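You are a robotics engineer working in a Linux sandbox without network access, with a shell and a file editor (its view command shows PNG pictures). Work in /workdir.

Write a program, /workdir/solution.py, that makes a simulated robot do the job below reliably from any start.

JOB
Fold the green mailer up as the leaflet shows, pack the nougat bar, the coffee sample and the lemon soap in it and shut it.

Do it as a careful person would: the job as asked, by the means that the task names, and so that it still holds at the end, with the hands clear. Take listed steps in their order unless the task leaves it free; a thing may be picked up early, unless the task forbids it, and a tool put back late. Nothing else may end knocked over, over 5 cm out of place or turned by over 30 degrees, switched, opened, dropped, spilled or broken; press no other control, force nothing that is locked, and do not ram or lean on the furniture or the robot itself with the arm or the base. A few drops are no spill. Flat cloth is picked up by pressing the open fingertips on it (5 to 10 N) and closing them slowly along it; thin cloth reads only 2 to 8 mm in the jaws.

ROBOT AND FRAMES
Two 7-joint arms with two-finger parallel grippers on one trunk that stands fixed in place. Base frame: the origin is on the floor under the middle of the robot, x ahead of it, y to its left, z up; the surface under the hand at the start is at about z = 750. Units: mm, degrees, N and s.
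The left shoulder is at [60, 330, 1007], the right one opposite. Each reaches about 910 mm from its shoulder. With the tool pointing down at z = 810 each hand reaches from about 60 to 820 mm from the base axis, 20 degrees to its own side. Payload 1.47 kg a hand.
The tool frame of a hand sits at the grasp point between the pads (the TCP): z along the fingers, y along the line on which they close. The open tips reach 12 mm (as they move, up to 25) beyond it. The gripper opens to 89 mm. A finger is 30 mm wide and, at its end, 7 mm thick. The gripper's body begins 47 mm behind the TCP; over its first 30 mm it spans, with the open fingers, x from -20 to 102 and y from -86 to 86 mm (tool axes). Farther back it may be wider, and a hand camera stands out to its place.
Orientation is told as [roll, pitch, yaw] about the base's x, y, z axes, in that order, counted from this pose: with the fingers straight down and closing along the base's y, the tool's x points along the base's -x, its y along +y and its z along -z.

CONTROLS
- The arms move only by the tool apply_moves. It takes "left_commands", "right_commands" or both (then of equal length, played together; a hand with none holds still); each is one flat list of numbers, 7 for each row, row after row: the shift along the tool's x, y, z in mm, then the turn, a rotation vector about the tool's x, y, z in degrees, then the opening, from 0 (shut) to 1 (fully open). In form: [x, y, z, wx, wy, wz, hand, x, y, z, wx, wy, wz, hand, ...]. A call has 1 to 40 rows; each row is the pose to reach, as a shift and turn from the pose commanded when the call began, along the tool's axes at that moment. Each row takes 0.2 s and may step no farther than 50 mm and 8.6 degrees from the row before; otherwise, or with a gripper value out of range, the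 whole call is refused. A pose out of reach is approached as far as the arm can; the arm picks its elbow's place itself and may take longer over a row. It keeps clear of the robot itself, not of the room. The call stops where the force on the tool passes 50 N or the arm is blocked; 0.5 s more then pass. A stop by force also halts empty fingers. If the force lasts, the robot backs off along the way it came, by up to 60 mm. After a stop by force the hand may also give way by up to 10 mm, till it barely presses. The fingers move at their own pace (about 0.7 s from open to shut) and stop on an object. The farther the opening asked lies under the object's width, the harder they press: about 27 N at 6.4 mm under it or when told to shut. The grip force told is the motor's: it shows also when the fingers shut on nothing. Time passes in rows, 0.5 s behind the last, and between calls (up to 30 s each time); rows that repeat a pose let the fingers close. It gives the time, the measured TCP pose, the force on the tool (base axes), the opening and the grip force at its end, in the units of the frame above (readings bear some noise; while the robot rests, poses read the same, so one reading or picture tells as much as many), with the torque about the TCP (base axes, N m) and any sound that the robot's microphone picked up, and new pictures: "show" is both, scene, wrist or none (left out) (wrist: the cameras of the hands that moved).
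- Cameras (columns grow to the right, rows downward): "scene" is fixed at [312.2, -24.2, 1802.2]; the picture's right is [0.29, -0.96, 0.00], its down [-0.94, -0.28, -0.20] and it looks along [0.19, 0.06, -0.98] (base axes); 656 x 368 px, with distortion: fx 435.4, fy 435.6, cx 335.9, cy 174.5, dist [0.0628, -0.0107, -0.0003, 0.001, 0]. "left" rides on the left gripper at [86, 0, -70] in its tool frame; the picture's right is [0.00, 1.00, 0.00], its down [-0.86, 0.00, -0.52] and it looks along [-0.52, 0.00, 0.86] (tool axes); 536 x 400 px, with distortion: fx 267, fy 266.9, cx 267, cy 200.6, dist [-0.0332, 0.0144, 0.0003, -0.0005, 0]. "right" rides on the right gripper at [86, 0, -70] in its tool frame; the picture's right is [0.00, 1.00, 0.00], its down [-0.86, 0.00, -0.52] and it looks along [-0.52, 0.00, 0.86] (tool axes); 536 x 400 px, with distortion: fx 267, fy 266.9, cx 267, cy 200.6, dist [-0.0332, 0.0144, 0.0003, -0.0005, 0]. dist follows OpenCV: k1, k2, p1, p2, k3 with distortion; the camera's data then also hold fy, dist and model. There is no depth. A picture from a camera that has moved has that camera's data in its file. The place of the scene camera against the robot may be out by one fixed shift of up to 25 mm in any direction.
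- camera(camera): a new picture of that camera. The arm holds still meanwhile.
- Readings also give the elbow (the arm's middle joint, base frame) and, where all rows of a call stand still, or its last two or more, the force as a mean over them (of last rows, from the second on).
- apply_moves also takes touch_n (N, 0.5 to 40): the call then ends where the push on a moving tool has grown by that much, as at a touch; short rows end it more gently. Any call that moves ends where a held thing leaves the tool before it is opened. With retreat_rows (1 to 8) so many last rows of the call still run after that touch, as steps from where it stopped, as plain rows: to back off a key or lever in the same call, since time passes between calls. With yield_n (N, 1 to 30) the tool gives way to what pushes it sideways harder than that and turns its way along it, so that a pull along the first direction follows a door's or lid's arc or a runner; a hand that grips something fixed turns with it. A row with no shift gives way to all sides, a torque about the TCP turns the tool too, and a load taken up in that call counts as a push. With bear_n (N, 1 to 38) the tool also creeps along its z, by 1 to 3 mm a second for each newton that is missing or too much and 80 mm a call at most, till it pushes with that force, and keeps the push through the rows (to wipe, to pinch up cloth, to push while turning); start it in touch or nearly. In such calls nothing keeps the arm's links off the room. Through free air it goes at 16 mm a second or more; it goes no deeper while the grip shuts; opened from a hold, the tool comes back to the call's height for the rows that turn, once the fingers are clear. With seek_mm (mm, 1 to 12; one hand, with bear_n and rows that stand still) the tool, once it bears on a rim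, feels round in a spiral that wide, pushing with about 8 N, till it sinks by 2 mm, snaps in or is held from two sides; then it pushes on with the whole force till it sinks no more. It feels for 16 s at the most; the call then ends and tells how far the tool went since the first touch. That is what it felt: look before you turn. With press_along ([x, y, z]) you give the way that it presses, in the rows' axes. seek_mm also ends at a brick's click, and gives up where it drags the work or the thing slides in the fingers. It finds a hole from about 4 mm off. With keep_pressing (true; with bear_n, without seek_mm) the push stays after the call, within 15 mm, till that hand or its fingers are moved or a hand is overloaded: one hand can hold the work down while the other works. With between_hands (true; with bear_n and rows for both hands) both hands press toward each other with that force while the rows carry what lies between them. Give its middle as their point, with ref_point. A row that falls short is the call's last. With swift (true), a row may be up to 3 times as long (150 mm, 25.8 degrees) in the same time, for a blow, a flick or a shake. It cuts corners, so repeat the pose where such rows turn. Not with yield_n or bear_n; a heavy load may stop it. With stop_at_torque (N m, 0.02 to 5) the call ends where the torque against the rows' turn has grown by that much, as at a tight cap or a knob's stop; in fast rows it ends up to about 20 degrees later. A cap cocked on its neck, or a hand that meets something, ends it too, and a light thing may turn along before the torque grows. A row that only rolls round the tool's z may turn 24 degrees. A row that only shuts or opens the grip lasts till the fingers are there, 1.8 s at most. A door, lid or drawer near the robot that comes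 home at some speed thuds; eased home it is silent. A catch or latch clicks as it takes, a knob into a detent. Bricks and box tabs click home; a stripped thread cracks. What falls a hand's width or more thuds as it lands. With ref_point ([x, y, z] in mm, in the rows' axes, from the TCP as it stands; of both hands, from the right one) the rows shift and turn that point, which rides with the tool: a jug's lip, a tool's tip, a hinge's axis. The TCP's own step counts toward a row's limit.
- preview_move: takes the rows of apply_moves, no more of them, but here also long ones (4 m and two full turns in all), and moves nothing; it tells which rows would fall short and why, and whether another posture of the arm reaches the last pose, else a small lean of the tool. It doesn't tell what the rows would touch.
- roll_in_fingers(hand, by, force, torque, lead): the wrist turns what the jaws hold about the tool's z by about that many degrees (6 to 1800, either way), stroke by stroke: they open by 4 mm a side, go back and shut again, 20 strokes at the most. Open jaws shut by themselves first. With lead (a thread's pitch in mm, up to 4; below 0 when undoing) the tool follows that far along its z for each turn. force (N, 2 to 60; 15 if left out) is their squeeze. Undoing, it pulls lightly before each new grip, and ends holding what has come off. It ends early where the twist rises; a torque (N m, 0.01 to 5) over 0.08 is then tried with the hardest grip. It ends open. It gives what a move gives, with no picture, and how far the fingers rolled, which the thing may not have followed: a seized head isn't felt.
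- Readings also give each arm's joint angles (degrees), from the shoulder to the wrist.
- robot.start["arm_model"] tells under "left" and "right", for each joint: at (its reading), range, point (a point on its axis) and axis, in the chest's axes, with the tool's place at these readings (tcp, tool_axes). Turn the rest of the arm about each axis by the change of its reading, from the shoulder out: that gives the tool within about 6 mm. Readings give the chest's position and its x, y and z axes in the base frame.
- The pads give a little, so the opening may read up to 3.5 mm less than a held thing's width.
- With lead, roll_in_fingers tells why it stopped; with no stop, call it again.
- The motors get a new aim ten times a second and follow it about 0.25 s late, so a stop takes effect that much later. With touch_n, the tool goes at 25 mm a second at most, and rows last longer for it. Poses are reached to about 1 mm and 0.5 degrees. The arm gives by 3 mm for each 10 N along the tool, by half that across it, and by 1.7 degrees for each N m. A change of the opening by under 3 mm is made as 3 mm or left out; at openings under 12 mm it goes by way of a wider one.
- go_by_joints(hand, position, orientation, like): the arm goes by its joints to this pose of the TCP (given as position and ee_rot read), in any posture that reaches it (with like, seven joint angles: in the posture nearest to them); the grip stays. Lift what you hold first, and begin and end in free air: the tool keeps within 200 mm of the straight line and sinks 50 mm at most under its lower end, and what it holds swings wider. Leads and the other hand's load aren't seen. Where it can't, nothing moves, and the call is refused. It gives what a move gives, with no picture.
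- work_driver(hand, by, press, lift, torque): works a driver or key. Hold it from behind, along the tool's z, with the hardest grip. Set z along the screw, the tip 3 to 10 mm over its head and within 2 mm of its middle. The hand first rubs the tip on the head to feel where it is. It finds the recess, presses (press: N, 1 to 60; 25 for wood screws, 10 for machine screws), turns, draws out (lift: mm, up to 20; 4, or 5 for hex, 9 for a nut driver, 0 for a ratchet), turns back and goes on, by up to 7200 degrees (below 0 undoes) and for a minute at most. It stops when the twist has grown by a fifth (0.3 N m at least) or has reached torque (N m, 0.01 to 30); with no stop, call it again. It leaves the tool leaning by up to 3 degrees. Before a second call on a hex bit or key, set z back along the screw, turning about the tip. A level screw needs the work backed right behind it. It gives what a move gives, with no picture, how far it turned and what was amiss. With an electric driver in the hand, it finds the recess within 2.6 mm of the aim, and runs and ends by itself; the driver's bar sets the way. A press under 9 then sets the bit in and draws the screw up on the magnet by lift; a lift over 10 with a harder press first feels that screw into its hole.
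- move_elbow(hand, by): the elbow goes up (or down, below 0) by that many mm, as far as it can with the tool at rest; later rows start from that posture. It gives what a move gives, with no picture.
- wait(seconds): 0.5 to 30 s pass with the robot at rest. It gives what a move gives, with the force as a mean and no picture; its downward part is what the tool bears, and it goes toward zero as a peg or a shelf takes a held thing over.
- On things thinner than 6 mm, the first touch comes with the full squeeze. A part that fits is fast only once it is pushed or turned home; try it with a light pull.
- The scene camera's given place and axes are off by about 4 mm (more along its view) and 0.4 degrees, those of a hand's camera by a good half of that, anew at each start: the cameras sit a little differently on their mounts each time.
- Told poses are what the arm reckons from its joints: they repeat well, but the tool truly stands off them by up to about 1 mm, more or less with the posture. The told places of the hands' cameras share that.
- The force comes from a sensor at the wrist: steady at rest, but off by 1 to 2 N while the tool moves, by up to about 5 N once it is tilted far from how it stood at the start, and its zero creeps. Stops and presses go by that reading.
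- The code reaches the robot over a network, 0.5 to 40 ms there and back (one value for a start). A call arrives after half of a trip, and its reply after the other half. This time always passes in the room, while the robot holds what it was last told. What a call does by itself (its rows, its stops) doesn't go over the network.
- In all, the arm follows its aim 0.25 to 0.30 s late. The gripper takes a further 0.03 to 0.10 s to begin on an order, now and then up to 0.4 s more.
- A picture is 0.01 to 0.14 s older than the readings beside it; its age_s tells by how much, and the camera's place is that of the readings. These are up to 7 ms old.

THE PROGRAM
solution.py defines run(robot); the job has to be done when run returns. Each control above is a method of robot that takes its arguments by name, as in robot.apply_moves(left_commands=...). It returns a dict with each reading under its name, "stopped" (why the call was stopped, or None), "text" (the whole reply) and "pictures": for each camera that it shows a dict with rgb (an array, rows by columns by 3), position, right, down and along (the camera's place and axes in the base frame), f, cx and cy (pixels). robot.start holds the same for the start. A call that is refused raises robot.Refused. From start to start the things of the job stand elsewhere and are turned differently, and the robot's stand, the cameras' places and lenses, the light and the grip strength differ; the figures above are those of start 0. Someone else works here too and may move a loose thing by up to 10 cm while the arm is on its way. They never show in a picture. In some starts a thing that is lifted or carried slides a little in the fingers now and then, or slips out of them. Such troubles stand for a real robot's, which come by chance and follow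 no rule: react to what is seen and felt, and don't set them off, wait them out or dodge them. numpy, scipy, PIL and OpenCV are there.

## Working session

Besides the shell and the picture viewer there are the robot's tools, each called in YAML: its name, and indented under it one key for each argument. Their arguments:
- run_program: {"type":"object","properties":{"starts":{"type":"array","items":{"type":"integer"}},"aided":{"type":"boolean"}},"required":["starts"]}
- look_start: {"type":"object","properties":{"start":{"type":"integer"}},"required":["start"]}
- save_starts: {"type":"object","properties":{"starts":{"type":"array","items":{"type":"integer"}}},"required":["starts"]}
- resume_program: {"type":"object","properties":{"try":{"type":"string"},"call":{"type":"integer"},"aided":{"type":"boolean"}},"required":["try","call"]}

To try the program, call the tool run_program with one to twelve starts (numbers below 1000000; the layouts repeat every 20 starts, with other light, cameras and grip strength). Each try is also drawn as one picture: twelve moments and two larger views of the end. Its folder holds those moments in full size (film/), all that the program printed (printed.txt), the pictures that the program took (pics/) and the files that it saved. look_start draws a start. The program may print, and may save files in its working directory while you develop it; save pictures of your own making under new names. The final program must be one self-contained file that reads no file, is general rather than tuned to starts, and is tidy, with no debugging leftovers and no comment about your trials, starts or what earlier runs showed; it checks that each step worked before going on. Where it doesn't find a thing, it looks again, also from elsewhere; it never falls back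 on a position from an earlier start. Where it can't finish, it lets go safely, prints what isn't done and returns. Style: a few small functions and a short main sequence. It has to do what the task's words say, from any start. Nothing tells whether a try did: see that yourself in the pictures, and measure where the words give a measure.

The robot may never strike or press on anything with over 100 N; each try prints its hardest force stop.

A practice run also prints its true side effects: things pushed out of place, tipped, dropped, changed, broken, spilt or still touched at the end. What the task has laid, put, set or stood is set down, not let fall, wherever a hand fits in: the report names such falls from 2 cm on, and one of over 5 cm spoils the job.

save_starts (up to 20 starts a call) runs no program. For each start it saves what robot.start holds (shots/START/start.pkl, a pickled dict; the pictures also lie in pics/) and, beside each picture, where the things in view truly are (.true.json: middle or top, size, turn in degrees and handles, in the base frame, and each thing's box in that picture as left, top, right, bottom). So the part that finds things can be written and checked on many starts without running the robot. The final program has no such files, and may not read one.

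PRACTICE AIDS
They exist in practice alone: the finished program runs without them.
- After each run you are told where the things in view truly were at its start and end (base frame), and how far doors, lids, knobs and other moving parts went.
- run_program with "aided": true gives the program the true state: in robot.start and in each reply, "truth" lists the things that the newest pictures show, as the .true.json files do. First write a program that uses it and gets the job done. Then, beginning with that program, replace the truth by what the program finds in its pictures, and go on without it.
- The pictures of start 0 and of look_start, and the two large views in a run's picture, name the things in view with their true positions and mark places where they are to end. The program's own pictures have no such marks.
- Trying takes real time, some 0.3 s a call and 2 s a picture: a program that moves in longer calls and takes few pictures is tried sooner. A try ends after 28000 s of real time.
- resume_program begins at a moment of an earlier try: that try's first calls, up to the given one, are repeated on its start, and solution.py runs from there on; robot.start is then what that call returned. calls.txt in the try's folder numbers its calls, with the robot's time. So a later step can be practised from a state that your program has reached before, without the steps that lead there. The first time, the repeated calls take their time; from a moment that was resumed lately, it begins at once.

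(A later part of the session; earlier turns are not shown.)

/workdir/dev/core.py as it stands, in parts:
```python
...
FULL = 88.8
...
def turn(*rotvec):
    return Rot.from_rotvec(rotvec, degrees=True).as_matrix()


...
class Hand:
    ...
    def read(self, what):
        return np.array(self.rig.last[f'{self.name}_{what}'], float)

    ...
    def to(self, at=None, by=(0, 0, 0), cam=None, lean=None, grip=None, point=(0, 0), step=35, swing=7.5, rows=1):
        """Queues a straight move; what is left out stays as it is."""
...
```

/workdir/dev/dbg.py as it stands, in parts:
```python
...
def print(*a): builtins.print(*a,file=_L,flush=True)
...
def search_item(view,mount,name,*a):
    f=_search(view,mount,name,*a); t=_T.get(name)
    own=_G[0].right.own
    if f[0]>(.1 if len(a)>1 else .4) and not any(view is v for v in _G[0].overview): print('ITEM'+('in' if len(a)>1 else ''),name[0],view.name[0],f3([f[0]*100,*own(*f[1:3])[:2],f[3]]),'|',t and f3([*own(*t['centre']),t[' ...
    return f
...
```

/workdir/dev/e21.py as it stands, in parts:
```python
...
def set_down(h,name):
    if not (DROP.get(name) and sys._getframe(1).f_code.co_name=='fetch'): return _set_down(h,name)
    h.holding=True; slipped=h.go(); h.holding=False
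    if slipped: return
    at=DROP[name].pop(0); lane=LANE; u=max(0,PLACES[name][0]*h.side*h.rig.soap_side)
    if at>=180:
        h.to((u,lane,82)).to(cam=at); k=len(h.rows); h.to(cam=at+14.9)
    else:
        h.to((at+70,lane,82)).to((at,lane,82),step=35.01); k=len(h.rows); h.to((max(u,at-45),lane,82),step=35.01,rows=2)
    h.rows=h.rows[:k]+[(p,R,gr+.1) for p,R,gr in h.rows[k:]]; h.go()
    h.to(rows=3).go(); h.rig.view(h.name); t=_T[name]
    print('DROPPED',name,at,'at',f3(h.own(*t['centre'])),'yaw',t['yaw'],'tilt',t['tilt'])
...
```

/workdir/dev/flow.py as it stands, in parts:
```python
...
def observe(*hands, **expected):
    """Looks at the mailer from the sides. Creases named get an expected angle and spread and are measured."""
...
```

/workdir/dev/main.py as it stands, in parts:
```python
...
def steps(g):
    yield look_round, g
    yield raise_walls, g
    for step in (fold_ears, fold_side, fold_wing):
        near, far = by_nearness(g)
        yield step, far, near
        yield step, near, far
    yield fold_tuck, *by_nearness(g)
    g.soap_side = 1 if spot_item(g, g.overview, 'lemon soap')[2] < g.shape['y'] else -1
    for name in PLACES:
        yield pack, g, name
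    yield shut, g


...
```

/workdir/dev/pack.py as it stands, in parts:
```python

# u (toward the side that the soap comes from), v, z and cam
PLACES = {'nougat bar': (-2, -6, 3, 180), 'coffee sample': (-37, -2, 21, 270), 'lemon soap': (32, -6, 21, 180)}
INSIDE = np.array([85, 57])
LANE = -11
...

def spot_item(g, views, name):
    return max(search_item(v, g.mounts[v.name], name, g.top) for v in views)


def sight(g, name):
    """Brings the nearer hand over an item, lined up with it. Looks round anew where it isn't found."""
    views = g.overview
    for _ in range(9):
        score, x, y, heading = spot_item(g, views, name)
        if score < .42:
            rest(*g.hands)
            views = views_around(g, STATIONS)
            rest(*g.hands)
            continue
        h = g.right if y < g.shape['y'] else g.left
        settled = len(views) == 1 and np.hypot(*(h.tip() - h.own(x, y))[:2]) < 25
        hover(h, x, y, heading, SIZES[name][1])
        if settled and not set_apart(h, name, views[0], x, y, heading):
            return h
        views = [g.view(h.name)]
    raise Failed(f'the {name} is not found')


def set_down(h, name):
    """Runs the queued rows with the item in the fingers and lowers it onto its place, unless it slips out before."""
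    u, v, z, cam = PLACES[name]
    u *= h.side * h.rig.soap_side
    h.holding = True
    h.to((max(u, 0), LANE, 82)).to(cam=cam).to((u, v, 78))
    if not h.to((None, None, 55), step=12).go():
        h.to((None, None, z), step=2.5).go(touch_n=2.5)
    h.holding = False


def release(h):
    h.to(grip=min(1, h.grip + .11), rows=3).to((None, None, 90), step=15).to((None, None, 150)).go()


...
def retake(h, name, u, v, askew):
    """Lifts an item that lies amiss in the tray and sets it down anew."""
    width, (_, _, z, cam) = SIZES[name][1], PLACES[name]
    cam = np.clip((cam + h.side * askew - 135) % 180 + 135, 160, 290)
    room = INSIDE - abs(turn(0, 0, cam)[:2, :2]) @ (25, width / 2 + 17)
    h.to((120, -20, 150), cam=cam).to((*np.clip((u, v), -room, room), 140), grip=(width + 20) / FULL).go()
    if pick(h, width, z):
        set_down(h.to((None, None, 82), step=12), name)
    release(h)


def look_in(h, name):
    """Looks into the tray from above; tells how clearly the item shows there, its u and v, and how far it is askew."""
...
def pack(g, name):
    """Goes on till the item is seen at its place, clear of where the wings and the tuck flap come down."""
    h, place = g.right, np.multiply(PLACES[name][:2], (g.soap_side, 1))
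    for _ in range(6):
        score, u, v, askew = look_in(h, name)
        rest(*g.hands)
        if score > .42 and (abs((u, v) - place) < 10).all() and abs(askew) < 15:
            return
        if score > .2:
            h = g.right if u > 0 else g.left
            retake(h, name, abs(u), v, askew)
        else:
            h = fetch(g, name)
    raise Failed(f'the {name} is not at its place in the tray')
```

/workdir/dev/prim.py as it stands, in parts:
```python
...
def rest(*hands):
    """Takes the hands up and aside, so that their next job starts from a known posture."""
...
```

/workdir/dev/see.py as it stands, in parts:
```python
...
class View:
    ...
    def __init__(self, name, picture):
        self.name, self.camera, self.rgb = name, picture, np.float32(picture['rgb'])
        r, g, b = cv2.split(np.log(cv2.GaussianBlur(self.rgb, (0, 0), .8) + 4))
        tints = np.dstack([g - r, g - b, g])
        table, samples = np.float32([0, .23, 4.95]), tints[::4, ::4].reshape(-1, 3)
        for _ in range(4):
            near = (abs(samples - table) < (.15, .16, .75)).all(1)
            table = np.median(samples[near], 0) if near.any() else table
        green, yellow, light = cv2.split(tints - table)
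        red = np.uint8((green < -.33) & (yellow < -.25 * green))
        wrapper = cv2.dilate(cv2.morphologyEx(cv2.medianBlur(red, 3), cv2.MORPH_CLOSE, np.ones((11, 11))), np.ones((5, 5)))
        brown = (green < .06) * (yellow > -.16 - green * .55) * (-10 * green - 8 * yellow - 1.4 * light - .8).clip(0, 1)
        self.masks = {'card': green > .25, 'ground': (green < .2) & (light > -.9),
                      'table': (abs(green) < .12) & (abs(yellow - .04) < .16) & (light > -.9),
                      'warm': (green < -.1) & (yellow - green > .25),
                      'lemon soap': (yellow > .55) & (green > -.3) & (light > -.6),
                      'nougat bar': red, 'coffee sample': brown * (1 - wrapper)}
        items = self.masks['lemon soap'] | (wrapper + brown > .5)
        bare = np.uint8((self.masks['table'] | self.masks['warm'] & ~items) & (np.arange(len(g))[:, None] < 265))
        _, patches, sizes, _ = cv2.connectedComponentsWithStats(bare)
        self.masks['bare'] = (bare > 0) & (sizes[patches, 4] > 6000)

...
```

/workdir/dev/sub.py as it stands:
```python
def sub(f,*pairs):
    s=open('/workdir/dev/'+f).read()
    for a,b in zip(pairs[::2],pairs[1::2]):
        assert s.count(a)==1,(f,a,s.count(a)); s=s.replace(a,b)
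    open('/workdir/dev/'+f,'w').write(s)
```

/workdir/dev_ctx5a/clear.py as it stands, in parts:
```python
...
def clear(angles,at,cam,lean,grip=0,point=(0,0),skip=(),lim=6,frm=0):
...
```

View /workdir/v/a.png

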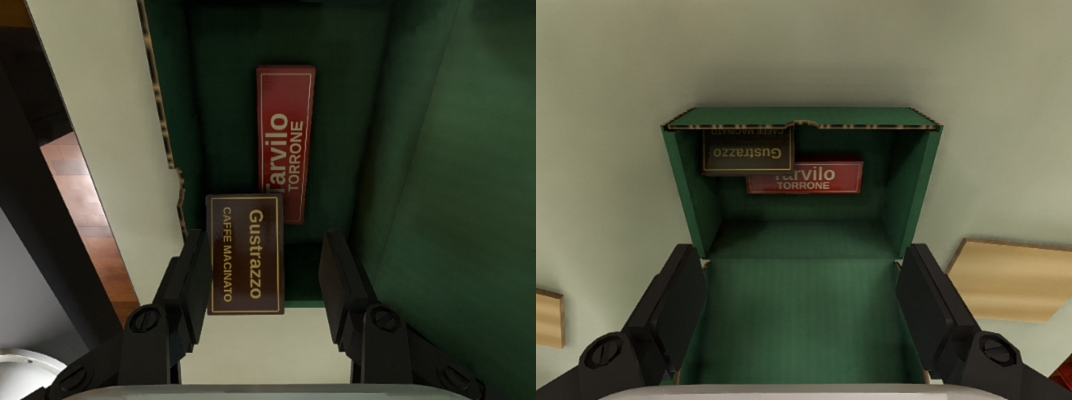

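```bash
cd /workdir; grep -H "left the" runs/*/log.txt | grep -v "lower_lid\|let_go" | grep "carry\|fetch\|set_down\|pack" | cut -c6-120 | sed 's/log.txt://' | head -40; echo; for r in runs/084*; do grep -H "left the" $r/calls.txt | head -3 | cut -c1-200; done; head -5 runs/084_start105/calls.txt; grep -n "wing" dev/see.py | head
```

```text
074_start17/carry           782s |r 222.8 34.1 39.4 F 0.6 0.3 -0.5 | !!STOP:row 11 (right hand): the held t
074_start7/carry           792s |r 379.8 -0.2 39.6 F 0.4 0.8 0.2 | !!STOP:row 6 (right hand): the held thin
074_start7/carry           859s |r 363.4 58.1 40.3 F 0.6 1.0 0.8 | !!STOP:row 8 (right hand): the held thin
079_start28/carry           810s |l 338.6 125.0 39.4 F -0.7 1.3 -0.1 | !!STOP:row 6 (left hand): the held t
079_start29/carry           735s |l 382.4 176.5 39.6 F -0.7 -0.0 0.0 | !!STOP:row 5 (left hand): the held t
080_start32/carry           784s |r 213.2 28.0 40.0 F 0.3 0.4 -0.1 | !!STOP:row 15 (right hand): the held t
080_start34/carry           822s |r 241.9 65.4 39.6 F 0.2 0.2 1.0 | !!STOP:row 11 (right hand): the held th
080_start36/carry           766s |r 251.3 55.4 40.6 F -0.0 -0.2 0.1 | !!STOP:row 15 (right hand): the held 
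083_start55/carry           801s |l 121.8 -26.8 80.8 F 0.1 -0.0 0.0 | !!STOP:row 12 (left hand): the held t
083_start55/carry           910s |r 248.9 -1.8 40.2 F 0.1 -0.2 -0.2 | !!STOP:row 17 (right hand): the held 
087_start108/carry           723s |l 336.5 118.7 39.7 F 0.5 -0.1 -0.2 | lfe=90 !!STOP:row 6 (left hand): th
087_start108/carry           756s |l 293.1 68.4 40.5 F 0.3 -0.0 -0.5 | bw=90 !!STOP:row 9 (left hand): the 
087_start108/carry           1001s |r 439.4 157.3 39.4 F 0.9 1.5 -0.9 | !!STOP:row 7 (right hand): the held
090_start108/carry           727s |l 323.6 107.9 40.6 F 0.1 -0.2 0.0 | lfe=90 !!STOP:row 7 (left hand): the

1 5.1 s go_by_joints
2 8.8 s go_by_joints
3 11.5 s apply_moves
4 11.5 s camera
5 11.5 s camera
16:             'wing': ('lid', 81, [(81, 119.5), (95, 124), (107, 134), (118, 149), (129, 167), (129, 206), (81, 225)])}
```

```bash
cd /workdir/dev; python3 - <<'E'
from sub import sub
sub('main.py',"    g.soap_side = 1 if spot_item(g, g.overview, 'lemon soap')[2] < g.shape['y'] else -1\n","")
sub('pack.py',"""# u (toward the side that the soap comes from), v, z and cam
PLACES = {'nougat bar': (-2, -6, 3, 180), 'coffee sample': (-37, -2, 21, 270), 'lemon soap': (32, -6, 21, 180)}
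""","""PLACES = {'nougat bar': (0, -5, 3, 180), 'coffee sample': (-31, -2, 21, 270), 'lemon soap': (33, -2, 21, 270)}
""",'''def spot_item(g, views, name):
    return max(search_item(v, g.mounts[v.name], name, g.top) for v in views)


''','',"spot_item(g, views, name)","max(search_item(v, g.mounts[v.name], name, g.top) for v in views)",
"    u *= h.side * h.rig.soap_side\n","",
"h.to((max(u, 0), LANE, 82)).to(cam=cam).to((u, v, 78))","h.to((max(h.side * u, 0), LANE, 82)).to(cam=cam).to((h.side * u, v, 78))",
"    h, place = g.right, np.multiply(PLACES[name][:2], (g.soap_side, 1))\n","    h = g.right\n",
"(abs((u, v) - place) < 10).all() and abs(askew) < 15","(abs(np.subtract((u, v), PLACES[name][:2])) < 13).all() and abs(askew) < 20")
sub('e21.py',"*h.side*h.rig.soap_side","*h.side")
E
cd ..; dev/D 092_start108 "{'coffee sample':[220,110,78],'lemon soap':[220,100,72]}"
```

```text
(no output)
```

resume_program:
  try: "092_start108"
  call: 313
  aided: true

```text
start 108: the program ran to its end; ended at 1227 s after 183 calls; force stops 0; side effects: sample coffee was dropped, not set down; nougat bar was let fall 4 cm into its place; coffee sample was let fall 5 cm into its place; picture: runs/095_start108/film.png
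truly, at the start (base frame, mm): green mailer middle [415.0, 31.0, 751.0], turned -76.0 degrees; nougat bar middle [558.0, 364.0, 767.0], turned 176.0 degrees; green mailer inside top [419.0, 32.0, 753.0], turned -76.0 degrees; coffee sample middle [626.0, -290.0, 767.0], turned 152.0 degrees; lemon soap middle [589.0, -374.0, 767.0], turned 161.0 degrees; green mailer left outer wall middle [386.0, 150.0, 751.0], turned to -0.0 degrees (shut 90.0, open 0.0); green mailer left front ear middle [303.0, 123.0, 751.0], turned to -0.0 degrees (shut 90.0, open 0.0); green mailer left wall top middle [378.0, 181.0, 751.0], turned to 0.0 degrees (shut 90.0, open 0.0); green mailer front wall middle [330.0, 10.0, 751.0], turned to 0.0 degrees (shut 90.0, open 0.0); green mailer left back ear middle [471.0, 165.0, 751.0], turned to 0.0 degrees (shut 90.0, open 0.0); green mailer left inner wall middle [370.0, 212.0, 751.0], turned to 0.0 degrees (shut 90.0, open 0.0); green mailer back wall middle [501.0, 52.0, 751.0], turned to -0.0 degrees (shut 90.0, open 0.0); green mailer right inner wall middle [460.0, -150.0, 751.0], turned to 0.0 degrees (shut 90.0, open 0.0); green mailer right wall top middle [453.0, -119.0, 751.0], turned to 0.0 degrees (shut 90.0, open 0.0); green mailer right outer wall middle [445.0, -88.0, 751.0], turned to -0.0 degrees (shut 90.0, open 0.0); green mailer right front ear middle [359.0, -103.0, 751.0], turned to -0.0 degrees (shut 90.0, open 0.0)
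truly, at the end (base frame, mm): green mailer middle [401.0, 153.0, 751.0], turned -90.0 degrees; nougat bar middle [398.0, 154.0, 762.0], turned 91.0 degrees; green mailer inside top [405.0, 153.0, 753.0], turned -90.0 degrees; coffee sample middle [386.0, 110.0, 780.0], turned -89.0 degrees; lemon soap middle [589.0, -374.0, 767.0], turned 161.0 degrees; green mailer left lid wing middle [476.0, 233.0, 870.0], turned to 96.6 degrees (shut 90.0, open 0.0); green mailer tuck flap middle [514.0, 154.0, 926.0], turned to 62.8 degrees (shut 90.0, open 0.0); green mailer left wall top middle [401.0, 244.0, 810.0], turned to 83.4 degrees (shut 90.0, open 0.0); green mailer left outer wall middle [401.0, 247.0, 781.0], turned to 89.5 degrees (shut 90.0, open 0.0); green mailer left inner wall middle [401.0, 240.0, 782.0], turned to 95.9 degrees (shut 90.0, open 0.0); green mailer lid middle [493.0, 154.0, 857.0], turned to -34.4 degrees (shut 90.0, open 0.0); left sample board middle [559.0, 364.0, 754.0], turned 173.0 degrees; right sample board middle [608.0, -331.0, 754.0], turned 156.0 degrees; green mailer back wall middle [460.0, 154.0, 781.0], turned to 89.6 degrees (shut 90.0, open 0.0); green mailer right lid wing middle [477.0, 74.0, 870.0], turned to 96.6 degrees (shut 90.0, open 0.0); green mailer front wall middle [342.0, 153.0, 780.0], turned to 89.7 degrees (shut 90.0, open 0.0)
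truly, parts that move: green mailer left outer wall turns from 90 (shut) to 0 (open) degrees: -0 at the start, -0 to 89.6 on the way, 89.5 at the end; green mailer left front ear turns from 90 (shut) to 0 (open) degrees: -0 at the start, -0 to 89.5 on the way, 89.5 at the end; green mailer left wall top turns from 90 (shut) to 0 (open) degrees: 0 at the start, 0 to 86.4 on the way, 83.4 at the end; green mailer front wall turns from 90 (shut) to 0 (open) degrees: 0 at the start, 0 to 89.7 on the way, 89.7 at the end; green mailer left back ear turns from 90 (shut) to 0 (open) degrees: 0 at the start, 0 to 89.5 on the way, 89.5 at the end; green mailer left inner wall turns from 90 (shut) to 0 (open) degrees: 0 at the start, 0 to 95.9 on the way, 95.9 at the end; green mailer back wall turns from 90 (shut) to 0 (open) degrees: -0 at the start, -0 to 89.6 on the way, 89.6 at the end; green mailer right inner wall turns from 90 (shut) to 0 (open) degrees: 0 at the start, 0 to 92.1 on the way, 92.1 at the end
```

```bash
cd /workdir; dev/Q
```

```text
== 10 pack 790.4 coffee sample
ITEM c r 84 289 227 150 | 288 226 17 152 0
ITEM l r 89 373 188 159 | 372 189 17 161 0
DROPPED coffee sample 220 at -2 -6 30 yaw 124.0 tilt 0
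The coffee sample is out of the fingers too soon.
ITEMin c r 74 -1 -10 123 | -2 -8 30 124 0
ITEMin c l 65 -31 -4 0 | -31 -3 30 -1 0
DROPPED coffee sample 110 at 183 -9 9 yaw 91.0 tilt 180
The coffee sample is out of the fingers too soon.
ITEM c r 67 236 -11 93 | 237 -11 9 91 180
ITEM c r 74 236 -5 93 | 237 -11 9 91 180
ITEM c r 91 236 -11 90 | 237 -11 9 91 180
ITEM c r 93 233 -11 90 | 237 -11 9 91 180
DROPPED coffee sample 78 at 67 -15 40 yaw 95.0 tilt 90
The coffee sample is out of the fingers too soon.
ITEMin c r 61 44 -14 90 | 43 -15 30 -89 0
ITEMin c r 60 44 -20 84 | 43 -15 30 -89 0
ITEMin c r 62 44 -20 84 | 43 -15 30 -89 0
ITEMin c r 60 44 -17 87 | 42 -15 30 -89 0
ITEMin c r 59 44 -14 90 | 42 -15 30 -89 0
pack: the coffee sample is not at its place in the tray
FAILED the coffee sample is not at its place in the tray
```

```bash
cd /workdir; grep -n "DROPPED coffee sample 78" runs/095_start108/log.txt; awk '/DROPPED coffee sample 78/{f=1} f' runs/095_start108/log.txt | grep "^clear_wall\|^pick\|^retake\|^set_down" | head -16 | cut -c1-140; cat dev/clear.py | head -40; awk '/DROPPED coffee sample 220/{f=1} f' runs/095_start108/log.txt | grep "^clear_wall\|^pick\|^retake\|^set_down\|^release" | head -14 | cut -c1-140
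```

```text
88:DROPPED coffee sample 78 at 67 -15 40 yaw 95.0 tilt 90
clear_wall      1096s |r 115.8 -10.8 64.2 F 1.3 1.1 -0.8 op0.0/23 | 
clear_wall      1100s |r 44.9 -10.2 64.6 F 1.0 1.1 -1.1 op0.0/22 | 
clear_wall      1101s |r 45.2 -9.6 149.8 F 1.6 1.1 -1.4 op0.0/22 | 
retake          1116s |r 43.1 -12.5 140.3 F 1.1 1.1 -0.9 | 
pick            1118s |r 42.4 -13.0 70.0 F 0.7 1.3 -0.8 | 
pick            1120s |r 42.7 -13.1 50.5 F 1.4 1.1 -0.1 | touch 
pick            1122s |r 42.8 -13.4 53.9 F 1.1 1.4 -0.9 | 
retake          1140s |r 43.5 -13.7 139.7 F 1.1 1.1 -1.0 | 
pick            1141s |r 44.1 -13.8 69.6 F 0.9 1.3 -0.9 | 
pick            1143s |r 44.0 -13.4 51.0 F 1.2 1.1 -0.3 | touch 
pick            1145s |r 43.5 -13.5 54.0 F 1.0 0.9 -1.2 | 
retake          1163s |r 43.9 -12.7 140.1 F 1.4 1.5 -1.1 | 
pick            1164s |r 43.4 -12.0 69.8 F 1.1 1.3 -1.1 | 
pick            1166s |r 43.7 -12.0 51.1 F 1.0 1.2 -0.3 | touch 
pick            1168s |r 43.4 -12.3 54.5 F 1.1 1.3 -0.9 | 
retake          1186s |r 43.5 -12.7 140.4 F 1.0 1.5 -0.6 | 
"""clearance of a gripper pose against the folded mailer (right hand frame)"""
import sys
for f in('core','geo','model'): exec(open(f'/workdir/dev/{f}.py').read())
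def polydist(P,poly):
    poly=np.array(poly,float); a=poly; b=np.roll(poly,-1,0); d=b-a
    t=np.clip(((P[:,None]-a)*d).sum(2)/np.maximum((d*d).sum(1),1e-9),0,1)
    D=np.linalg.norm(P[:,None]-a-t[...,None]*d,axis=2).min(1)
    y=P[:,1:2]; c=((a[:,1]>y)!=(b[:,1]>y))&(P[:,:1]<a[:,0]+(y-a[:,1])*d[:,0]/np.where(d[:,1]==0,1,d[:,1]))
    return np.where(c.sum(1)%2==1,0,D)
def pts(at,cam,lean,grip,point=(0,0)):
    A=turn(-lean[1],lean[0],0)@turn(0,0,cam)@np.diag([1.,-1,-1]); p=np.array(at,float)-A@on_tip(point,grip)
    G=gripper_points(grip*88.8); return p+G@A.T,tip_length(grip)-G[:,2]
def clear(angles,at,cam,lean,grip=0,point=(0,0),skip=(),lim=6,frm=0):
    P,s=pts(at,cam,lean,grip,point); out=[]
    if P[s>15,2].min()<lim: out.append(f'table {P[s>15,2].min():.0f}')
    for n,(R,t) in folded(angles).items():
        if any(k in n for k in skip): m=s>40
        else: m=s>=frm
        Q=(P[m]-t)@R; d=np.hypot(polydist(Q[:,:2],PANELS[n][3]),Q[:,2])-1.5
        if d.min()<lim:
            ins=(polydist(Q[:,:2],PANELS[n][3])==0)&(abs(Q[:,2])<60); z=Q[ins,2]
            pen=min(z.max(),-z.min()) if len(z) and z.max()>0>z.min() else 0
            out.append(f'{n} {d.min():.0f}'+(f' pen{pen:.0f}' if pen else '')+f' @{s[m][d.argmin()]:.0f}')
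    return '; '.join(out)
release         838s |r -1.1 -11.0 148.7 F 0.6 1.9 -0.6 | 
clear_wall      889s |r 115.1 -9.3 63.7 F 1.1 1.7 -0.9 op0.0/23 | 
clear_wall      892s |r 45.5 -9.0 64.0 F 1.1 1.8 -0.6 op0.0/23 | 
clear_wall      893s |r 45.9 -9.1 148.7 F 1.2 1.8 -0.8 op0.0/22 | 
retake          907s |l -0.0 -9.2 141.0 F 0.1 -0.1 -0.4 | 
pick            908s |l 0.3 -9.4 71.4 F -0.1 0.2 -0.4 | 
pick            911s |l 0.1 -9.8 19.2 F -0.1 0.0 0.0 | 
pick            913s |l 0.4 -9.4 22.8 F -0.0 -0.2 -0.9 op47.9/10 | 
set_down        918s |l 30.7 -1.1 56.8 F 0.2 -0.1 0.0 op47.9/10 | 
set_down        922s |l 30.8 -1.3 22.2 F 0.3 -0.2 -0.5 op47.9/10 | 
release         925s |l 30.7 -2.6 150.8 F -0.0 -0.5 -0.4 | 
pick            942s |r -30.6 -2.0 69.1 F 1.0 1.4 -1.0 | 
pick            945s |r -31.0 -1.3 20.1 F 1.4 1.8 0.3 | touch 
pick            947s |r -30.5 -1.2 22.8 F 1.1 1.6 -0.8 op47.5/8 | 
```

```bash
cd /workdir; grep -n "def gripper_points" -A22 dev/geo.py dev/model.py | cut -c1-200 | head -50; python3 - <<'E'
exec(open('/workdir/dev/clear.py').read())
ang={'front':90,'back':90,'lid':-35,'tuck':63}
for s in('left','right'):
    ang.update({s+' outer':90,s+' top':90,s+' inner':90,s+' wing':97,s+' front ear':90,s+' back ear':90})
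for z in (50,21):
  for w in (68,60,56):
    print(z,w,clear(ang,(43,-13,z),180,(0,0),w/88.8))
E
```

```text
dev/geo.py:8:def gripper_points(op):
dev/geo.py-9-    op=round(op/4)*4
dev/geo.py-10-    if op in _GC: return _GC[op]
dev/geo.py-11-    t=tipz(op); h=op/2; P=[]
dev/geo.py-12-    ey,ez=np.interp(op,[0,44,89],[52,72,86]),np.interp(op,[0,44,89],[-38,-50,-68])
dev/geo.py-13-    for s in(1,-1):
dev/geo.py-14-        P+=[_box((-15,15),(s*h,s*(h+6.5)),(t-12,t),4),_box((-15,15),(s*h,s*(h+12.5)),(t-38,t-12),5),_box((-15,15),(s*h,s*(h+16)),(t-52,t-38))]
dev/geo.py-15-        for k in np.linspace(0,1,8): P.append(np.array([[x,s*((h+16)*(1-k)+ey*k),(t-44)*(1-k)+ez*k] for x in(-7,7)]))
dev/geo.py-16-        for k in np.linspace(0,1,6): P.append(np.array([[x,s*(50*(1-k)+ey*k),-85*(1-k)+ez*k] for x in(-7,7)]))
dev/geo.py-17-    for z in np.arange(-44,-151,-9):
dev/geo.py-18-        k=(-z-44)/106; P.append(_box((-22-16*k,30+8*k),(-54+8*k*k,54-8*k*k),(z,z)) if z==-44 else _box((-22-16*k,30+8*k),(-54+8*k*k,54-8*k*k),(z,z-1),9))
dev/geo.py-19-    a=np.linspace(0,2*np.pi,28)
dev/geo.py-20-    for z in np.arange(-150,-290,-12): r=39 if z>-190 else 48; P.append(np.c_[r*np.cos(a),r*np.sin(a),z+0*a])
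dev/geo.py-21-    P+=[_box((72,108),(-16,16),(-100,-62)),_box((-55,-25),(-28,28),(-120,-84)),np.linspace([38,0,-122],[80,0,-92],8)]
dev/geo.py-22-    _GC[op]=np.vstack(P); return _GC[op]
dev/geo.py-23-def cloud(p,R,g): return p+gripper_points(g*88.8)@R.T
dev/geo.py-24-def gap(a,c):
dev/geo.py-25-    return cKDTree(cloud(*a)).query(cloud(*c),distance_upper_bound=80)[0].min()
50 68 front 3 @12
50 60 front 4 @12
50 56 front 6 @12
21 68 front -1 pen0 @33
21 60 front 0 @38
21 56 front 1 @38
```

```bash
cd /workdir/dev; python3 - <<'E'
from sub import sub
sub('pack.py',"room = INSIDE - abs(turn(0, 0, cam)[:2, :2]) @ (25, width / 2 + 17)","room = np.minimum(INSIDE - abs(turn(0, 0, cam)[:2, :2]) @ (15, width / 2 + 23), 55)",
"grip=(width + 20) / FULL","grip=(width + 14) / FULL")
E
cd ..; dev/D 092_start108 "{'coffee sample':[74,95],'lemon soap':[220,100,72]}"
```

```text
(no output)
```

resume_program:
  try: "092_start108"
  call: 313
  aided: true

```text
start 108: the program ran to its end; ended at 1011 s after 94 calls; force stops 0; side effects: nougat bar was let fall 4 cm into its place; picture: runs/096_start108/film.png
truly, at the start (base frame, mm): green mailer middle [415.0, 31.0, 751.0], turned -76.0 degrees; nougat bar middle [558.0, 364.0, 767.0], turned 176.0 degrees; green mailer inside top [419.0, 32.0, 753.0], turned -76.0 degrees; coffee sample middle [626.0, -290.0, 767.0], turned 152.0 degrees; lemon soap middle [589.0, -374.0, 767.0], turned 161.0 degrees; green mailer left outer wall middle [386.0, 150.0, 751.0], turned to -0.0 degrees (shut 90.0, open 0.0); green mailer left front ear middle [303.0, 123.0, 751.0], turned to -0.0 degrees (shut 90.0, open 0.0); green mailer left wall top middle [378.0, 181.0, 751.0], turned to 0.0 degrees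 (shut 90.0, open 0.0); green mailer front wall middle [330.0, 10.0, 751.0], turned to 0.0 degrees (shut 90.0, open 0.0); green mailer left back ear middle [471.0, 165.0, 751.0], turned to 0.0 degrees (shut 90.0, open 0.0); green mailer left inner wall middle [370.0, 212.0, 751.0], turned to 0.0 degrees (shut 90.0, open 0.0); green mailer back wall middle [501.0, 52.0, 751.0], turned to -0.0 degrees (shut 90.0, open 0.0); green mailer right inner wall middle [460.0, -150.0, 751.0], turned to 0.0 degrees (shut 90.0, open 0.0); green mailer right wall top middle [453.0, -119.0, 751.0], turned to 0.0 degrees (shut 90.0, open 0.0); green mailer right outer wall middle [445.0, -88.0, 751.0], turned to -0.0 degrees (shut 90.0, open 0.0); green mailer right front ear middle [359.0, -103.0, 751.0], turned to -0.0 degrees (shut 90.0, open 0.0)
truly, at the end (base frame, mm): green mailer middle [385.0, 94.0, 751.0], turned -96.0 degrees; nougat bar middle [384.0, 96.0, 762.0], turned 85.0 degrees; green mailer inside top [389.0, 94.0, 753.0], turned -96.0 degrees; coffee sample middle [338.0, 50.0, 791.0], turned 174.0 degrees; lemon soap middle [589.0, -374.0, 767.0], turned 161.0 degrees; green mailer left lid wing middle [468.0, 166.0, 870.0], turned to 96.6 degrees (shut 90.0, open 0.0); green mailer left wall top middle [394.0, 184.0, 810.0], turned to 84.6 degrees (shut 90.0, open 0.0); green mailer tuck flap middle [496.0, 83.0, 927.0], turned to 62.8 degrees (shut 90.0, open 0.0); green mailer left outer wall middle [394.0, 188.0, 781.0], turned to 89.5 degrees (shut 90.0, open 0.0); green mailer left inner wall middle [394.0, 180.0, 782.0], turned to 94.6 degrees (shut 90.0, open 0.0); green mailer lid middle [476.0, 85.0, 857.0], turned to -33.9 degrees (shut 90.0,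 open 0.0); left sample board middle [559.0, 364.0, 754.0], turned 173.0 degrees; green mailer right lid wing middle [451.0, 8.0, 870.0], turned to 96.6 degrees (shut 90.0, open 0.0); right sample board middle [608.0, -331.0, 754.0], turned 156.0 degrees; green mailer back wall middle [444.0, 88.0, 781.0], turned to 89.6 degrees (shut 90.0, open 0.0); green mailer front wall middle [326.0, 101.0, 780.0], turned to 89.0 degrees (shut 90.0, open 0.0)
truly, parts that move: green mailer left outer wall turns from 90 (shut) to 0 (open) degrees: -0 at the start, -0 to 89.6 on the way, 89.5 at the end; green mailer left front ear turns from 90 (shut) to 0 (open) degrees: -0 at the start, -0 to 89.5 on the way, 89.5 at the end; green mailer left wall top turns from 90 (shut) to 0 (open) degrees: 0 at the start, 0 to 86.4 on the way, 84.6 at the end; green mailer front wall turns from 90 (shut) to 0 (open) degrees: 0 at the start, 0 to 89.6 on the way, 89 at the end; green mailer left back ear turns from 90 (shut) to 0 (open) degrees: 0 at the start, 0 to 89.5 on the way, 89.5 at the end; green mailer left inner wall turns from 90 (shut) to 0 (open) degrees: 0 at the start, 0 to 94.6 on the way, 94.6 at the end; green mailer back wall turns from 90 (shut) to 0 (open) degrees: -0 at the start, -0 to 89.6 on the way, 89.6 at the end; green mailer right inner wall turns from 90 (shut) to 0 (open) degrees: 0 at the start, 0 to 92 on the way, 92 at the end
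```

```bash
cd /workdir; dev/Q
```

```text
== 10 pack 790.4 coffee sample
ITEM c r 83 289 227 156 | 288 226 17 152 0
ITEM l r 87 373 188 159 | 372 189 17 161 0
DROPPED coffee sample 74 at 72 -26 52 yaw -137.0 tilt 68
The coffee sample is out of the fingers too soon.
ITEMin c r 67 59 -41 81 | 49 -41 51 -179 127
ITEMin c r 66 59 -47 99 | 49 -47 50 -180 126
ITEMin c r 66 62 -53 81 | 49 -49 50 180 125
ITEMin c r 66 65 -53 90 | 50 -51 50 179 124
ITEMin c r 57 59 -56 90 | 50 -54 50 178 124
pack: the coffee sample is not at its place in the tray
FAILED the coffee sample is not at its place in the tray
```

```bash
cd /workdir/dev; python3 - <<'E'
from sub import sub
sub('pack.py',"""        set_down(h.to((None, None, 82), step=12), name)
    release(h)
""","""        set_down(h.to((None, None, 82), step=12), name)
    release(h)
    observe(*h.rig.hands)
    rest(*h.rig.hands)
""","    for _ in range(6):\n        score, u, v, askew","    for _ in range(4):\n        score, u, v, askew")
E
cd ..; dev/D 092_start108 "{'lemon soap':[220,100,125]}"
```

```text
(no output)
```

resume_program:
  try: "092_start108"
  call: 313
  aided: true

```text
start 108: the program ran to its end; ended at 1426 s after 267 calls; force stops 0; side effects: sample soap was dropped, not set down; nougat bar was let fall 4 cm into its place; lemon soap was let fall 5 cm into its place; picture: runs/097_start108/film.png
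truly, at the start (base frame, mm): green mailer middle [415.0, 31.0, 751.0], turned -76.0 degrees; nougat bar middle [558.0, 364.0, 767.0], turned 176.0 degrees; green mailer inside top [419.0, 32.0, 753.0], turned -76.0 degrees; coffee sample middle [626.0, -290.0, 767.0], turned 152.0 degrees; lemon soap middle [589.0, -374.0, 767.0], turned 161.0 degrees; green mailer left outer wall middle [386.0, 150.0, 751.0], turned to -0.0 degrees (shut 90.0, open 0.0); green mailer left front ear middle [303.0, 123.0, 751.0], turned to -0.0 degrees (shut 90.0, open 0.0); green mailer left wall top middle [378.0, 181.0, 751.0], turned to 0.0 degrees (shut 90.0, open 0.0); green mailer front wall middle [330.0, 10.0, 751.0], turned to 0.0 degrees (shut 90.0, open 0.0); green mailer left back ear middle [471.0, 165.0, 751.0], turned to 0.0 degrees (shut 90.0, open 0.0); green mailer left inner wall middle [370.0, 212.0, 751.0], turned to 0.0 degrees (shut 90.0, open 0.0); green mailer back wall middle [501.0, 52.0, 751.0], turned to -0.0 degrees (shut 90.0, open 0.0); green mailer right inner wall middle [460.0, -150.0, 751.0], turned to 0.0 degrees (shut 90.0, open 0.0); green mailer right wall top middle [453.0, -119.0, 751.0], turned to 0.0 degrees (shut 90.0, open 0.0); green mailer right outer wall middle [445.0, -88.0, 751.0], turned to -0.0 degrees (shut 90.0, open 0.0); green mailer right front ear middle [359.0, -103.0, 751.0], turned to -0.0 degrees (shut 90.0, open 0.0)
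truly, at the end (base frame, mm): green mailer right wall top middle [399.0, -91.0, 810.0], turned to 86.7 degrees (shut 90.0, open 0.0); green mailer left wall top middle [402.0, 89.0, 810.0], turned to 81.9 degrees (shut 90.0, open 0.0); green mailer right outer wall middle [399.0, -94.0, 781.0], turned to 89.5 degrees (shut 90.0, open 0.0); green mailer left outer wall middle [402.0, 93.0, 781.0], turned to 89.6 degrees (shut 90.0, open 0.0); green mailer right lid wing middle [399.0, -80.0, 788.0], turned to 96.6 degrees (shut 90.0, open 0.0); green mailer left lid wing middle [401.0, 79.0, 788.0], turned to 96.5 degrees (shut 90.0, open 0.0); green mailer right inner wall middle [399.0, -87.0, 781.0], turned to 92.5 degrees (shut 90.0, open 0.0); green mailer left inner wall middle [402.0, 86.0, 782.0], turned to 97.3 degrees (shut 90.0, open 0.0); left sample board middle [559.0, 364.0, 754.0], turned 173.0 degrees; right sample board middle [609.0, -331.0, 754.0], turned 156.0 degrees; green mailer lid middle [401.0, -1.0, 809.0], turned to 89.0 degrees (shut 90.0, open 0.0); green mailer back wall middle [459.0, -2.0, 781.0], turned to 91.2 degrees (shut 90.0, open 0.0); green mailer tuck flap middle [344.0, 0.0, 784.0], turned to 90.6 degrees (shut 90.0, open 0.0); green mailer front wall middle [341.0, 0.0, 780.0], turned to 89.2 degrees (shut 90.0, open 0.0)
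truly, parts that move: green mailer left outer wall turns from 90 (shut) to 0 (open) degrees: -0 at the start, -0 to 90.4 on the way, 89.6 at the end; green mailer left front ear turns from 90 (shut) to 0 (open) degrees: -0 at the start, -0 to 90 on the way, 89.5 at the end; green mailer left wall top turns from 90 (shut) to 0 (open) degrees: 0 at the start, 0 to 86.4 on the way, 81.9 at the end; green mailer front wall turns from 90 (shut) to 0 (open) degrees: 0 at the start, 0 to 89.7 on the way, 89.2 at the end; green mailer left back ear turns from 90 (shut) to 0 (open) degrees: 0 at the start, 0 to 90 on the way, 89.5 at the end; green mailer left inner wall turns from 90 (shut) to 0 (open) degrees: 0 at the start, 0 to 97.3 on the way, 97.3 at the end; green mailer back wall turns from 90 (shut) to 0 (open) degrees: -0 at the start, -0 to 91.3 on the way, 91.2 at the end; green mailer right inner wall turns from 90 (shut) to 0 (open) degrees: 0 at the start, 0 to 92.5 on the way, 92.5 at the end
```

```bash
cd /workdir; dev/Q; grep "^set_down\|^release" runs/097*/log.txt | head -8 | cut -c1-150
```

```text
== 10 pack 790.4 coffee sample
ITEM c r 84 289 227 156 | 288 226 17 152 0
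ITEM l r 87 373 188 159 | 372 189 17 161 0
ITEMin c r 77 -32 -10 0 | -32 -2 30 -1 0
== 11 pack 845.0 lemon soap
ITEM l r 86 373 188 159 | 372 190 17 161 0
DROPPED lemon soap 220 at 34 -12 30 yaw -45.0 tilt 0
The lemon soap is out of the fingers too soon.
ITEMin l r 79 34 -10 129 | 34 -13 30 -45 0
ITEMin l r 85 34 2 177 | 32 -1 30 0 0
DROPPED lemon soap 100 at 152 -11 9 yaw 90.0 tilt 180
The lemon soap is out of the fingers too soon.
ITEM l r 87 207 -11 93 | 205 -12 9 90 180
ITEM l r 82 204 -8 93 | 205 -12 9 90 180
ITEM l r 87 204 -14 93 | 205 -12 9 90 180
ITEM l r 84 204 -14 87 | 205 -12 9 90 180
DROPPED lemon soap 125 at 122 -27 33 yaw 90.0 tilt 127
The lemon soap is out of the fingers too soon.
ITEM l r 83 114 -32 96 | 122 -27 33 90 127
ITEM l r 59 120 -23 75 | 122 -27 33 90 127
ITEM l r 45 126 -32 15 | 122 -27 33 90 127
The lemon soap is out of the fingers too soon.
ITEM l r 86 136 -26 93 | 131 -27 9 90 180
ITEM l r 84 133 -23 87 | 131 -27 9 90 180
ITEM l r 74 133 -26 87 | 131 -27 9 90 180
ITEM l r 74 139 -26 93 | 131 -27 9 90 180
ITEMin l r 88 34 -5 177 | 33 -9 30 180 180
== 12 shut 1330.9
DONE 1425.9
set_down        828s |r -31.8 -3.1 68.1 F 0.8 2.2 -0.9 op47.9/10 | 
set_down        829s |r -30.5 -2.6 55.6 F 1.0 2.3 -1.0 op47.9/10 | 
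set_down        832s |r -31.0 -2.2 22.2 F 1.1 2.0 -0.4 op47.9/10 | 
release         836s |r -31.0 -2.8 150.4 F 1.1 1.9 -0.7 | 
set_down        879s |r 175.2 -11.4 83.0 F 1.0 2.0 -0.6 op43.9/18 | 
set_down        882s |r 32.9 -10.1 84.1 F 1.1 1.6 -0.4 | 
set_down        883s |r 33.0 -10.2 84.0 F 1.1 1.7 -0.3 | 
release         885s |r 33.7 -11.2 151.1 F 1.1 2.1 -0.5 | 
```

```bash
cd /workdir/dev; python3 - <<'E'
from sub import sub
sub('pack.py',"PLACES[name][:2])) < 13)","PLACES[name][:2])) < 14)")
E
cd ..; dev/F; wc solution.py; head -3 solution.py; sed -n 1,95p dev/see.py; sed -n '/^def set_down/,$p' dev/pack.py
```

```text
 1125  6911 51184 solution.py
import re
from contextlib import suppress



def panel_table():
    """The flat blank: name -> (parent, a point of its crease, the way out over the crease, outline), in u and v."""
    def both(half): return half + [(-u, v) for u, v in half[::-1]]
    table = {'base': (None, None, None, both([(93, -59), (93, 59)])),
             'front': ('base', (0, -59), (0, -1), both([(90, -115), (90, -59)])),
             'back': ('base', (0, 59), (0, 1), both([(90, 59), (90, 117)])),
             'lid': ('back', (0, 117), (0, 1), both([(81, 117), (81, 232.6)])),
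             'tuck': ('lid', (0, 232.6), (0, 1), both([(75.5, 232.6), (75.5, 262), (70, 276), (56, 282)]))}
    ear = [(90, 61), (142.5, 61), (142.5, 98), (120, 111.5), (90, 114.5)]
    flaps = {'front ear': ('front', 90, [(u, -v) for u, v in ear]), 'back ear': ('back', 90, ear),
             'outer': ('base', 93.2, [(93.2, -59.5), (151.4, -59.5), (151.4, 59.5), (93.2, 59.5)]),
             'top': ('{} outer', 151.4, [(151.4, -55), (158, -55), (158, 55), (151.4, 55)]),
             'inner': ('{} top', 158, [(158, -55), (211.5, -53), (211.5, 53), (158, 55)]),
             'wing': ('lid', 81, [(81, 119.5), (95, 124), (107, 134), (118, 149), (129, 167), (129, 206), (81, 225)])}
    for side, s in (('left', -1), ('right', 1)):
        for name, (parent, crease, outline) in flaps.items():
            table[f'{side} {name}'] = parent.format(side), (s * crease, 0), (s, 0), [(s * u, v) for u, v in outline]
    return table


def rim(outline, spacing=5):
    """Points along an outline, each with its neighbour a little farther on, on the card's two faces."""
    corners = np.array(outline, float)
    points = np.array([(a + k * (b - a), a + (k + .01) * (b - a)) for a, b in zip(corners, np.roll(corners, -1, 0))
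                       for k in np.linspace(0, 1, 2 + int(np.linalg.norm(b - a) / spacing))[:-1]])
    return np.array([np.dstack([points, np.full(points.shape[:2], z)]) for z in (-1.5, 1.5)]).transpose(1, 0, 2, 3)


POSE = dict(x=6, y=6, heading=3)
PANELS = panel_table()
RIMS = [rim(panel[3]) for panel in PANELS.values()]
PANEL_OF = np.concatenate([[i] * len(r) for i, r in enumerate(RIMS)])


def mailer(shape):
    """The rims of all panels in the base frame, for a shape: x, y, heading and the creases' angles by panel."""
    frames = {'base': (turn(0, 0, shape['heading'] - 90), np.array([shape['x'], shape['y'], TABLE + 1.5]))}
    for name, (parent, point, out, _) in PANELS.items():
        if parent:
            (R, t), Q = frames[parent], turn(*np.array([out[1], -out[0], 0]) * shape.get(name, 0))
            frames[name] = R @ Q, t + R @ (np.eye(3) - Q) @ [*point, 0]
    return np.concatenate([points @ R.T + t for points, (R, t) in zip(RIMS, frames.values())])


class View:
    """A picture and its camera. Tints are logarithms against the table's: green over red, green over blue, green."""

    def __init__(self, name, picture):
        self.name, self.camera, self.rgb = name, picture, np.float32(picture['rgb'])
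        r, g, b = cv2.split(np.log(cv2.GaussianBlur(self.rgb, (0, 0), .8) + 4))
        tints = np.dstack([g - r, g - b, g])
        table, samples = np.float32([0, .23, 4.95]), tints[::4, ::4].reshape(-1, 3)
        for _ in range(4):
            near = (abs(samples - table) < (.15, .16, .75)).all(1)
            table = np.median(samples[near], 0) if near.any() else table
        green, yellow, light = cv2.split(tints - table)
        red = np.uint8((green < -.33) & (yellow < -.25 * green))
        wrapper = cv2.dilate(cv2.morphologyEx(cv2.medianBlur(red, 3), cv2.MORPH_CLOSE, np.ones((11, 11))), np.ones((5, 5)))
        brown = (green < .06) * (yellow > -.16 - green * .55) * (-10 * green - 8 * yellow - 1.4 * light - .8).clip(0, 1)
        self.masks = {'card': green > .25, 'ground': (green < .2) & (light > -.9),
                      'table': (abs(green) < .12) & (abs(yellow - .04) < .16) & (light > -.9),
                      'warm': (green < -.1) & (yellow - green > .25),
                      'lemon soap': (yellow > .55) & (green > -.3) & (light > -.6),
                      'nougat bar': red, 'coffee sample': brown * (1 - wrapper)}
        items = self.masks['lemon soap'] | (wrapper + brown > .5)
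        bare = np.uint8((self.masks['table'] | self.masks['warm'] & ~items) & (np.arange(len(g))[:, None] < 265))
        _, patches, sizes, _ = cv2.connectedComponentsWithStats(bare)
        self.masks['bare'] = (bare > 0) & (sizes[patches, 4] > 6000)

    def project(self, points, mount):
        """Pixels of points in the base frame; mount is the camera's own error: a shift and a turn."""
        c = self.camera
        q = (points - c['position']) @ (turn(*mount[3:6]) @ [c['right'], c['down'], c['along']]).T - mount[:3]
        x, y = np.moveaxis(q[..., :2] / np.maximum(q[..., 2:], 1), -1, 0).clip(-2, 2)
        (k1, k2, p1, p2, k3), r = c['dist'], x * x + y * y
        s = 1 + r * (k1 + r * (k2 + r * k3))
        return np.stack([c['cx'] + c['f'] * (x * s + 2 * p1 * x * y + p2 * (r + 2 * x * x)),
                         c['cy'] + c['fy'] * (y * s + 2 * p2 * x * y + p1 * (r + 2 * y * y))], -1)


def sample(image, pixels):
    return cv2.remap(np.float32(image), np.float32(pixels), None, cv2.INTER_LINEAR)


def silhouette(view, pixels):
    covered = np.zeros(view.rgb.shape[:2], np.uint8)
    for i in range(len(RIMS)):
        cv2.fillConvexPoly(covered, cv2.convexHull(np.int32(pixels[PANEL_OF == i, :, 0].reshape(-1, 2) * 8)), 1, shift=3)
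    return covered


def overlap(views, shape, mounts):
    """How many pixels of card the model covers, and how many of table or board."""
def set_down(h, name):
    """Runs the queued rows with the item in the fingers and lowers it onto its place, unless it slips out before."""
    u, v, z, cam = PLACES[name]
    h.holding = True
    h.to((max(h.side * u, 0), LANE, 82)).to(cam=cam).to((h.side * u, v, 78))
    if not h.to((None, None, 55), step=12).go():
        h.to((None, None, z), step=2.5).go(touch_n=2.5)
    h.holding = False


def release(h):
    h.to(grip=min(1, h.grip + .11), rows=3).to((None, None, 90), step=15).to((None, None, 150)).go()


def clear_wall(h, other):
    """Lays flat what leans on the side wall: slides the tray away from it, then brushes inward over the wall's top."""
    observe(h, other)
    slide_tray(other, h.rig.shape['y'] + 100 * h.side)
    h.to((125, LANE, 150), cam=270, grip=0).to((115, LANE, 65), step=20).go()
    h.to((45, LANE, 65), step=5).go(touch_n=12)
    h.to((None, None, 150)).go()


def fetch(g, name):
    """Takes the item low to the tray and lengthwise over its side wall, in front of the wing; gives the hand used."""
    h = sight(g, name)
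    if pick(h, SIZES[name][1]):
        set_down(h.to((None, None, 40), step=12).to((215, LANE, 40), cam=180).to((175, LANE, 82)), name)
    lost, (u, _, z) = h.read('finger_force') < 3.5, h.tip()
    release(h)
    if lost:
        print(f'The {name} is out of the fingers too soon.')
    if lost and u < 200 and (u > 85 or z > 70):
        clear_wall(h, g.left if h is g.right else g.right)
    return h


def retake(h, name, u, v, askew):
    """Lifts an item that lies amiss in the tray and sets it down anew."""
    width, (_, _, z, cam) = SIZES[name][1], PLACES[name]
    cam = np.clip((cam + h.side * askew - 135) % 180 + 135, 160, 290)
    room = np.minimum(INSIDE - abs(turn(0, 0, cam)[:2, :2]) @ (15, width / 2 + 23), 55)
    h.to((120, -20, 150), cam=cam).to((*np.clip((u, v), -room, room), 140), grip=(width + 14) / FULL).go()
    if pick(h, width, z):
        set_down(h.to((None, None, 82), step=12), name)
    release(h)
    observe(*h.rig.hands)
    rest(*h.rig.hands)


def look_in(h, name):
    """Looks into the tray from above; tells how clearly the item shows there, its u and v, and how far it is askew."""
    g, (_, _, z, cam) = h.rig, PLACES[name]
    h.to((None, -25, 150), lean=(0, 0)).to((0, -20, 150), cam=270, grip=1).go()
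    view, inside = g.view(h.name), (abs((GRID - g.origin[:2]) @ g.axes[:2, :2]) < INSIDE).all(2)
    score, x, y, heading = search_item(view, g.mounts[h.name], name, inside, z + 14)
    return score, *g.right.own(x, y)[:2], (heading - g.shape['heading'] - cam) % 180 - 90


def pack(g, name):
    """Goes on till the item is seen at its place, clear of where the wings and the tuck flap come down."""
    h = g.right
    for _ in range(4):
        score, u, v, askew = look_in(h, name)
        rest(*g.hands)
        if score > .42 and (abs(np.subtract((u, v), PLACES[name][:2])) < 14).all() and abs(askew) < 20:
            return
        if score > .2:
            h = g.right if u > 0 else g.left
            retake(h, name, abs(u), v, askew)
        else:
            h = fetch(g, name)
    raise Failed(f'the {name} is not at its place in the tray')
```

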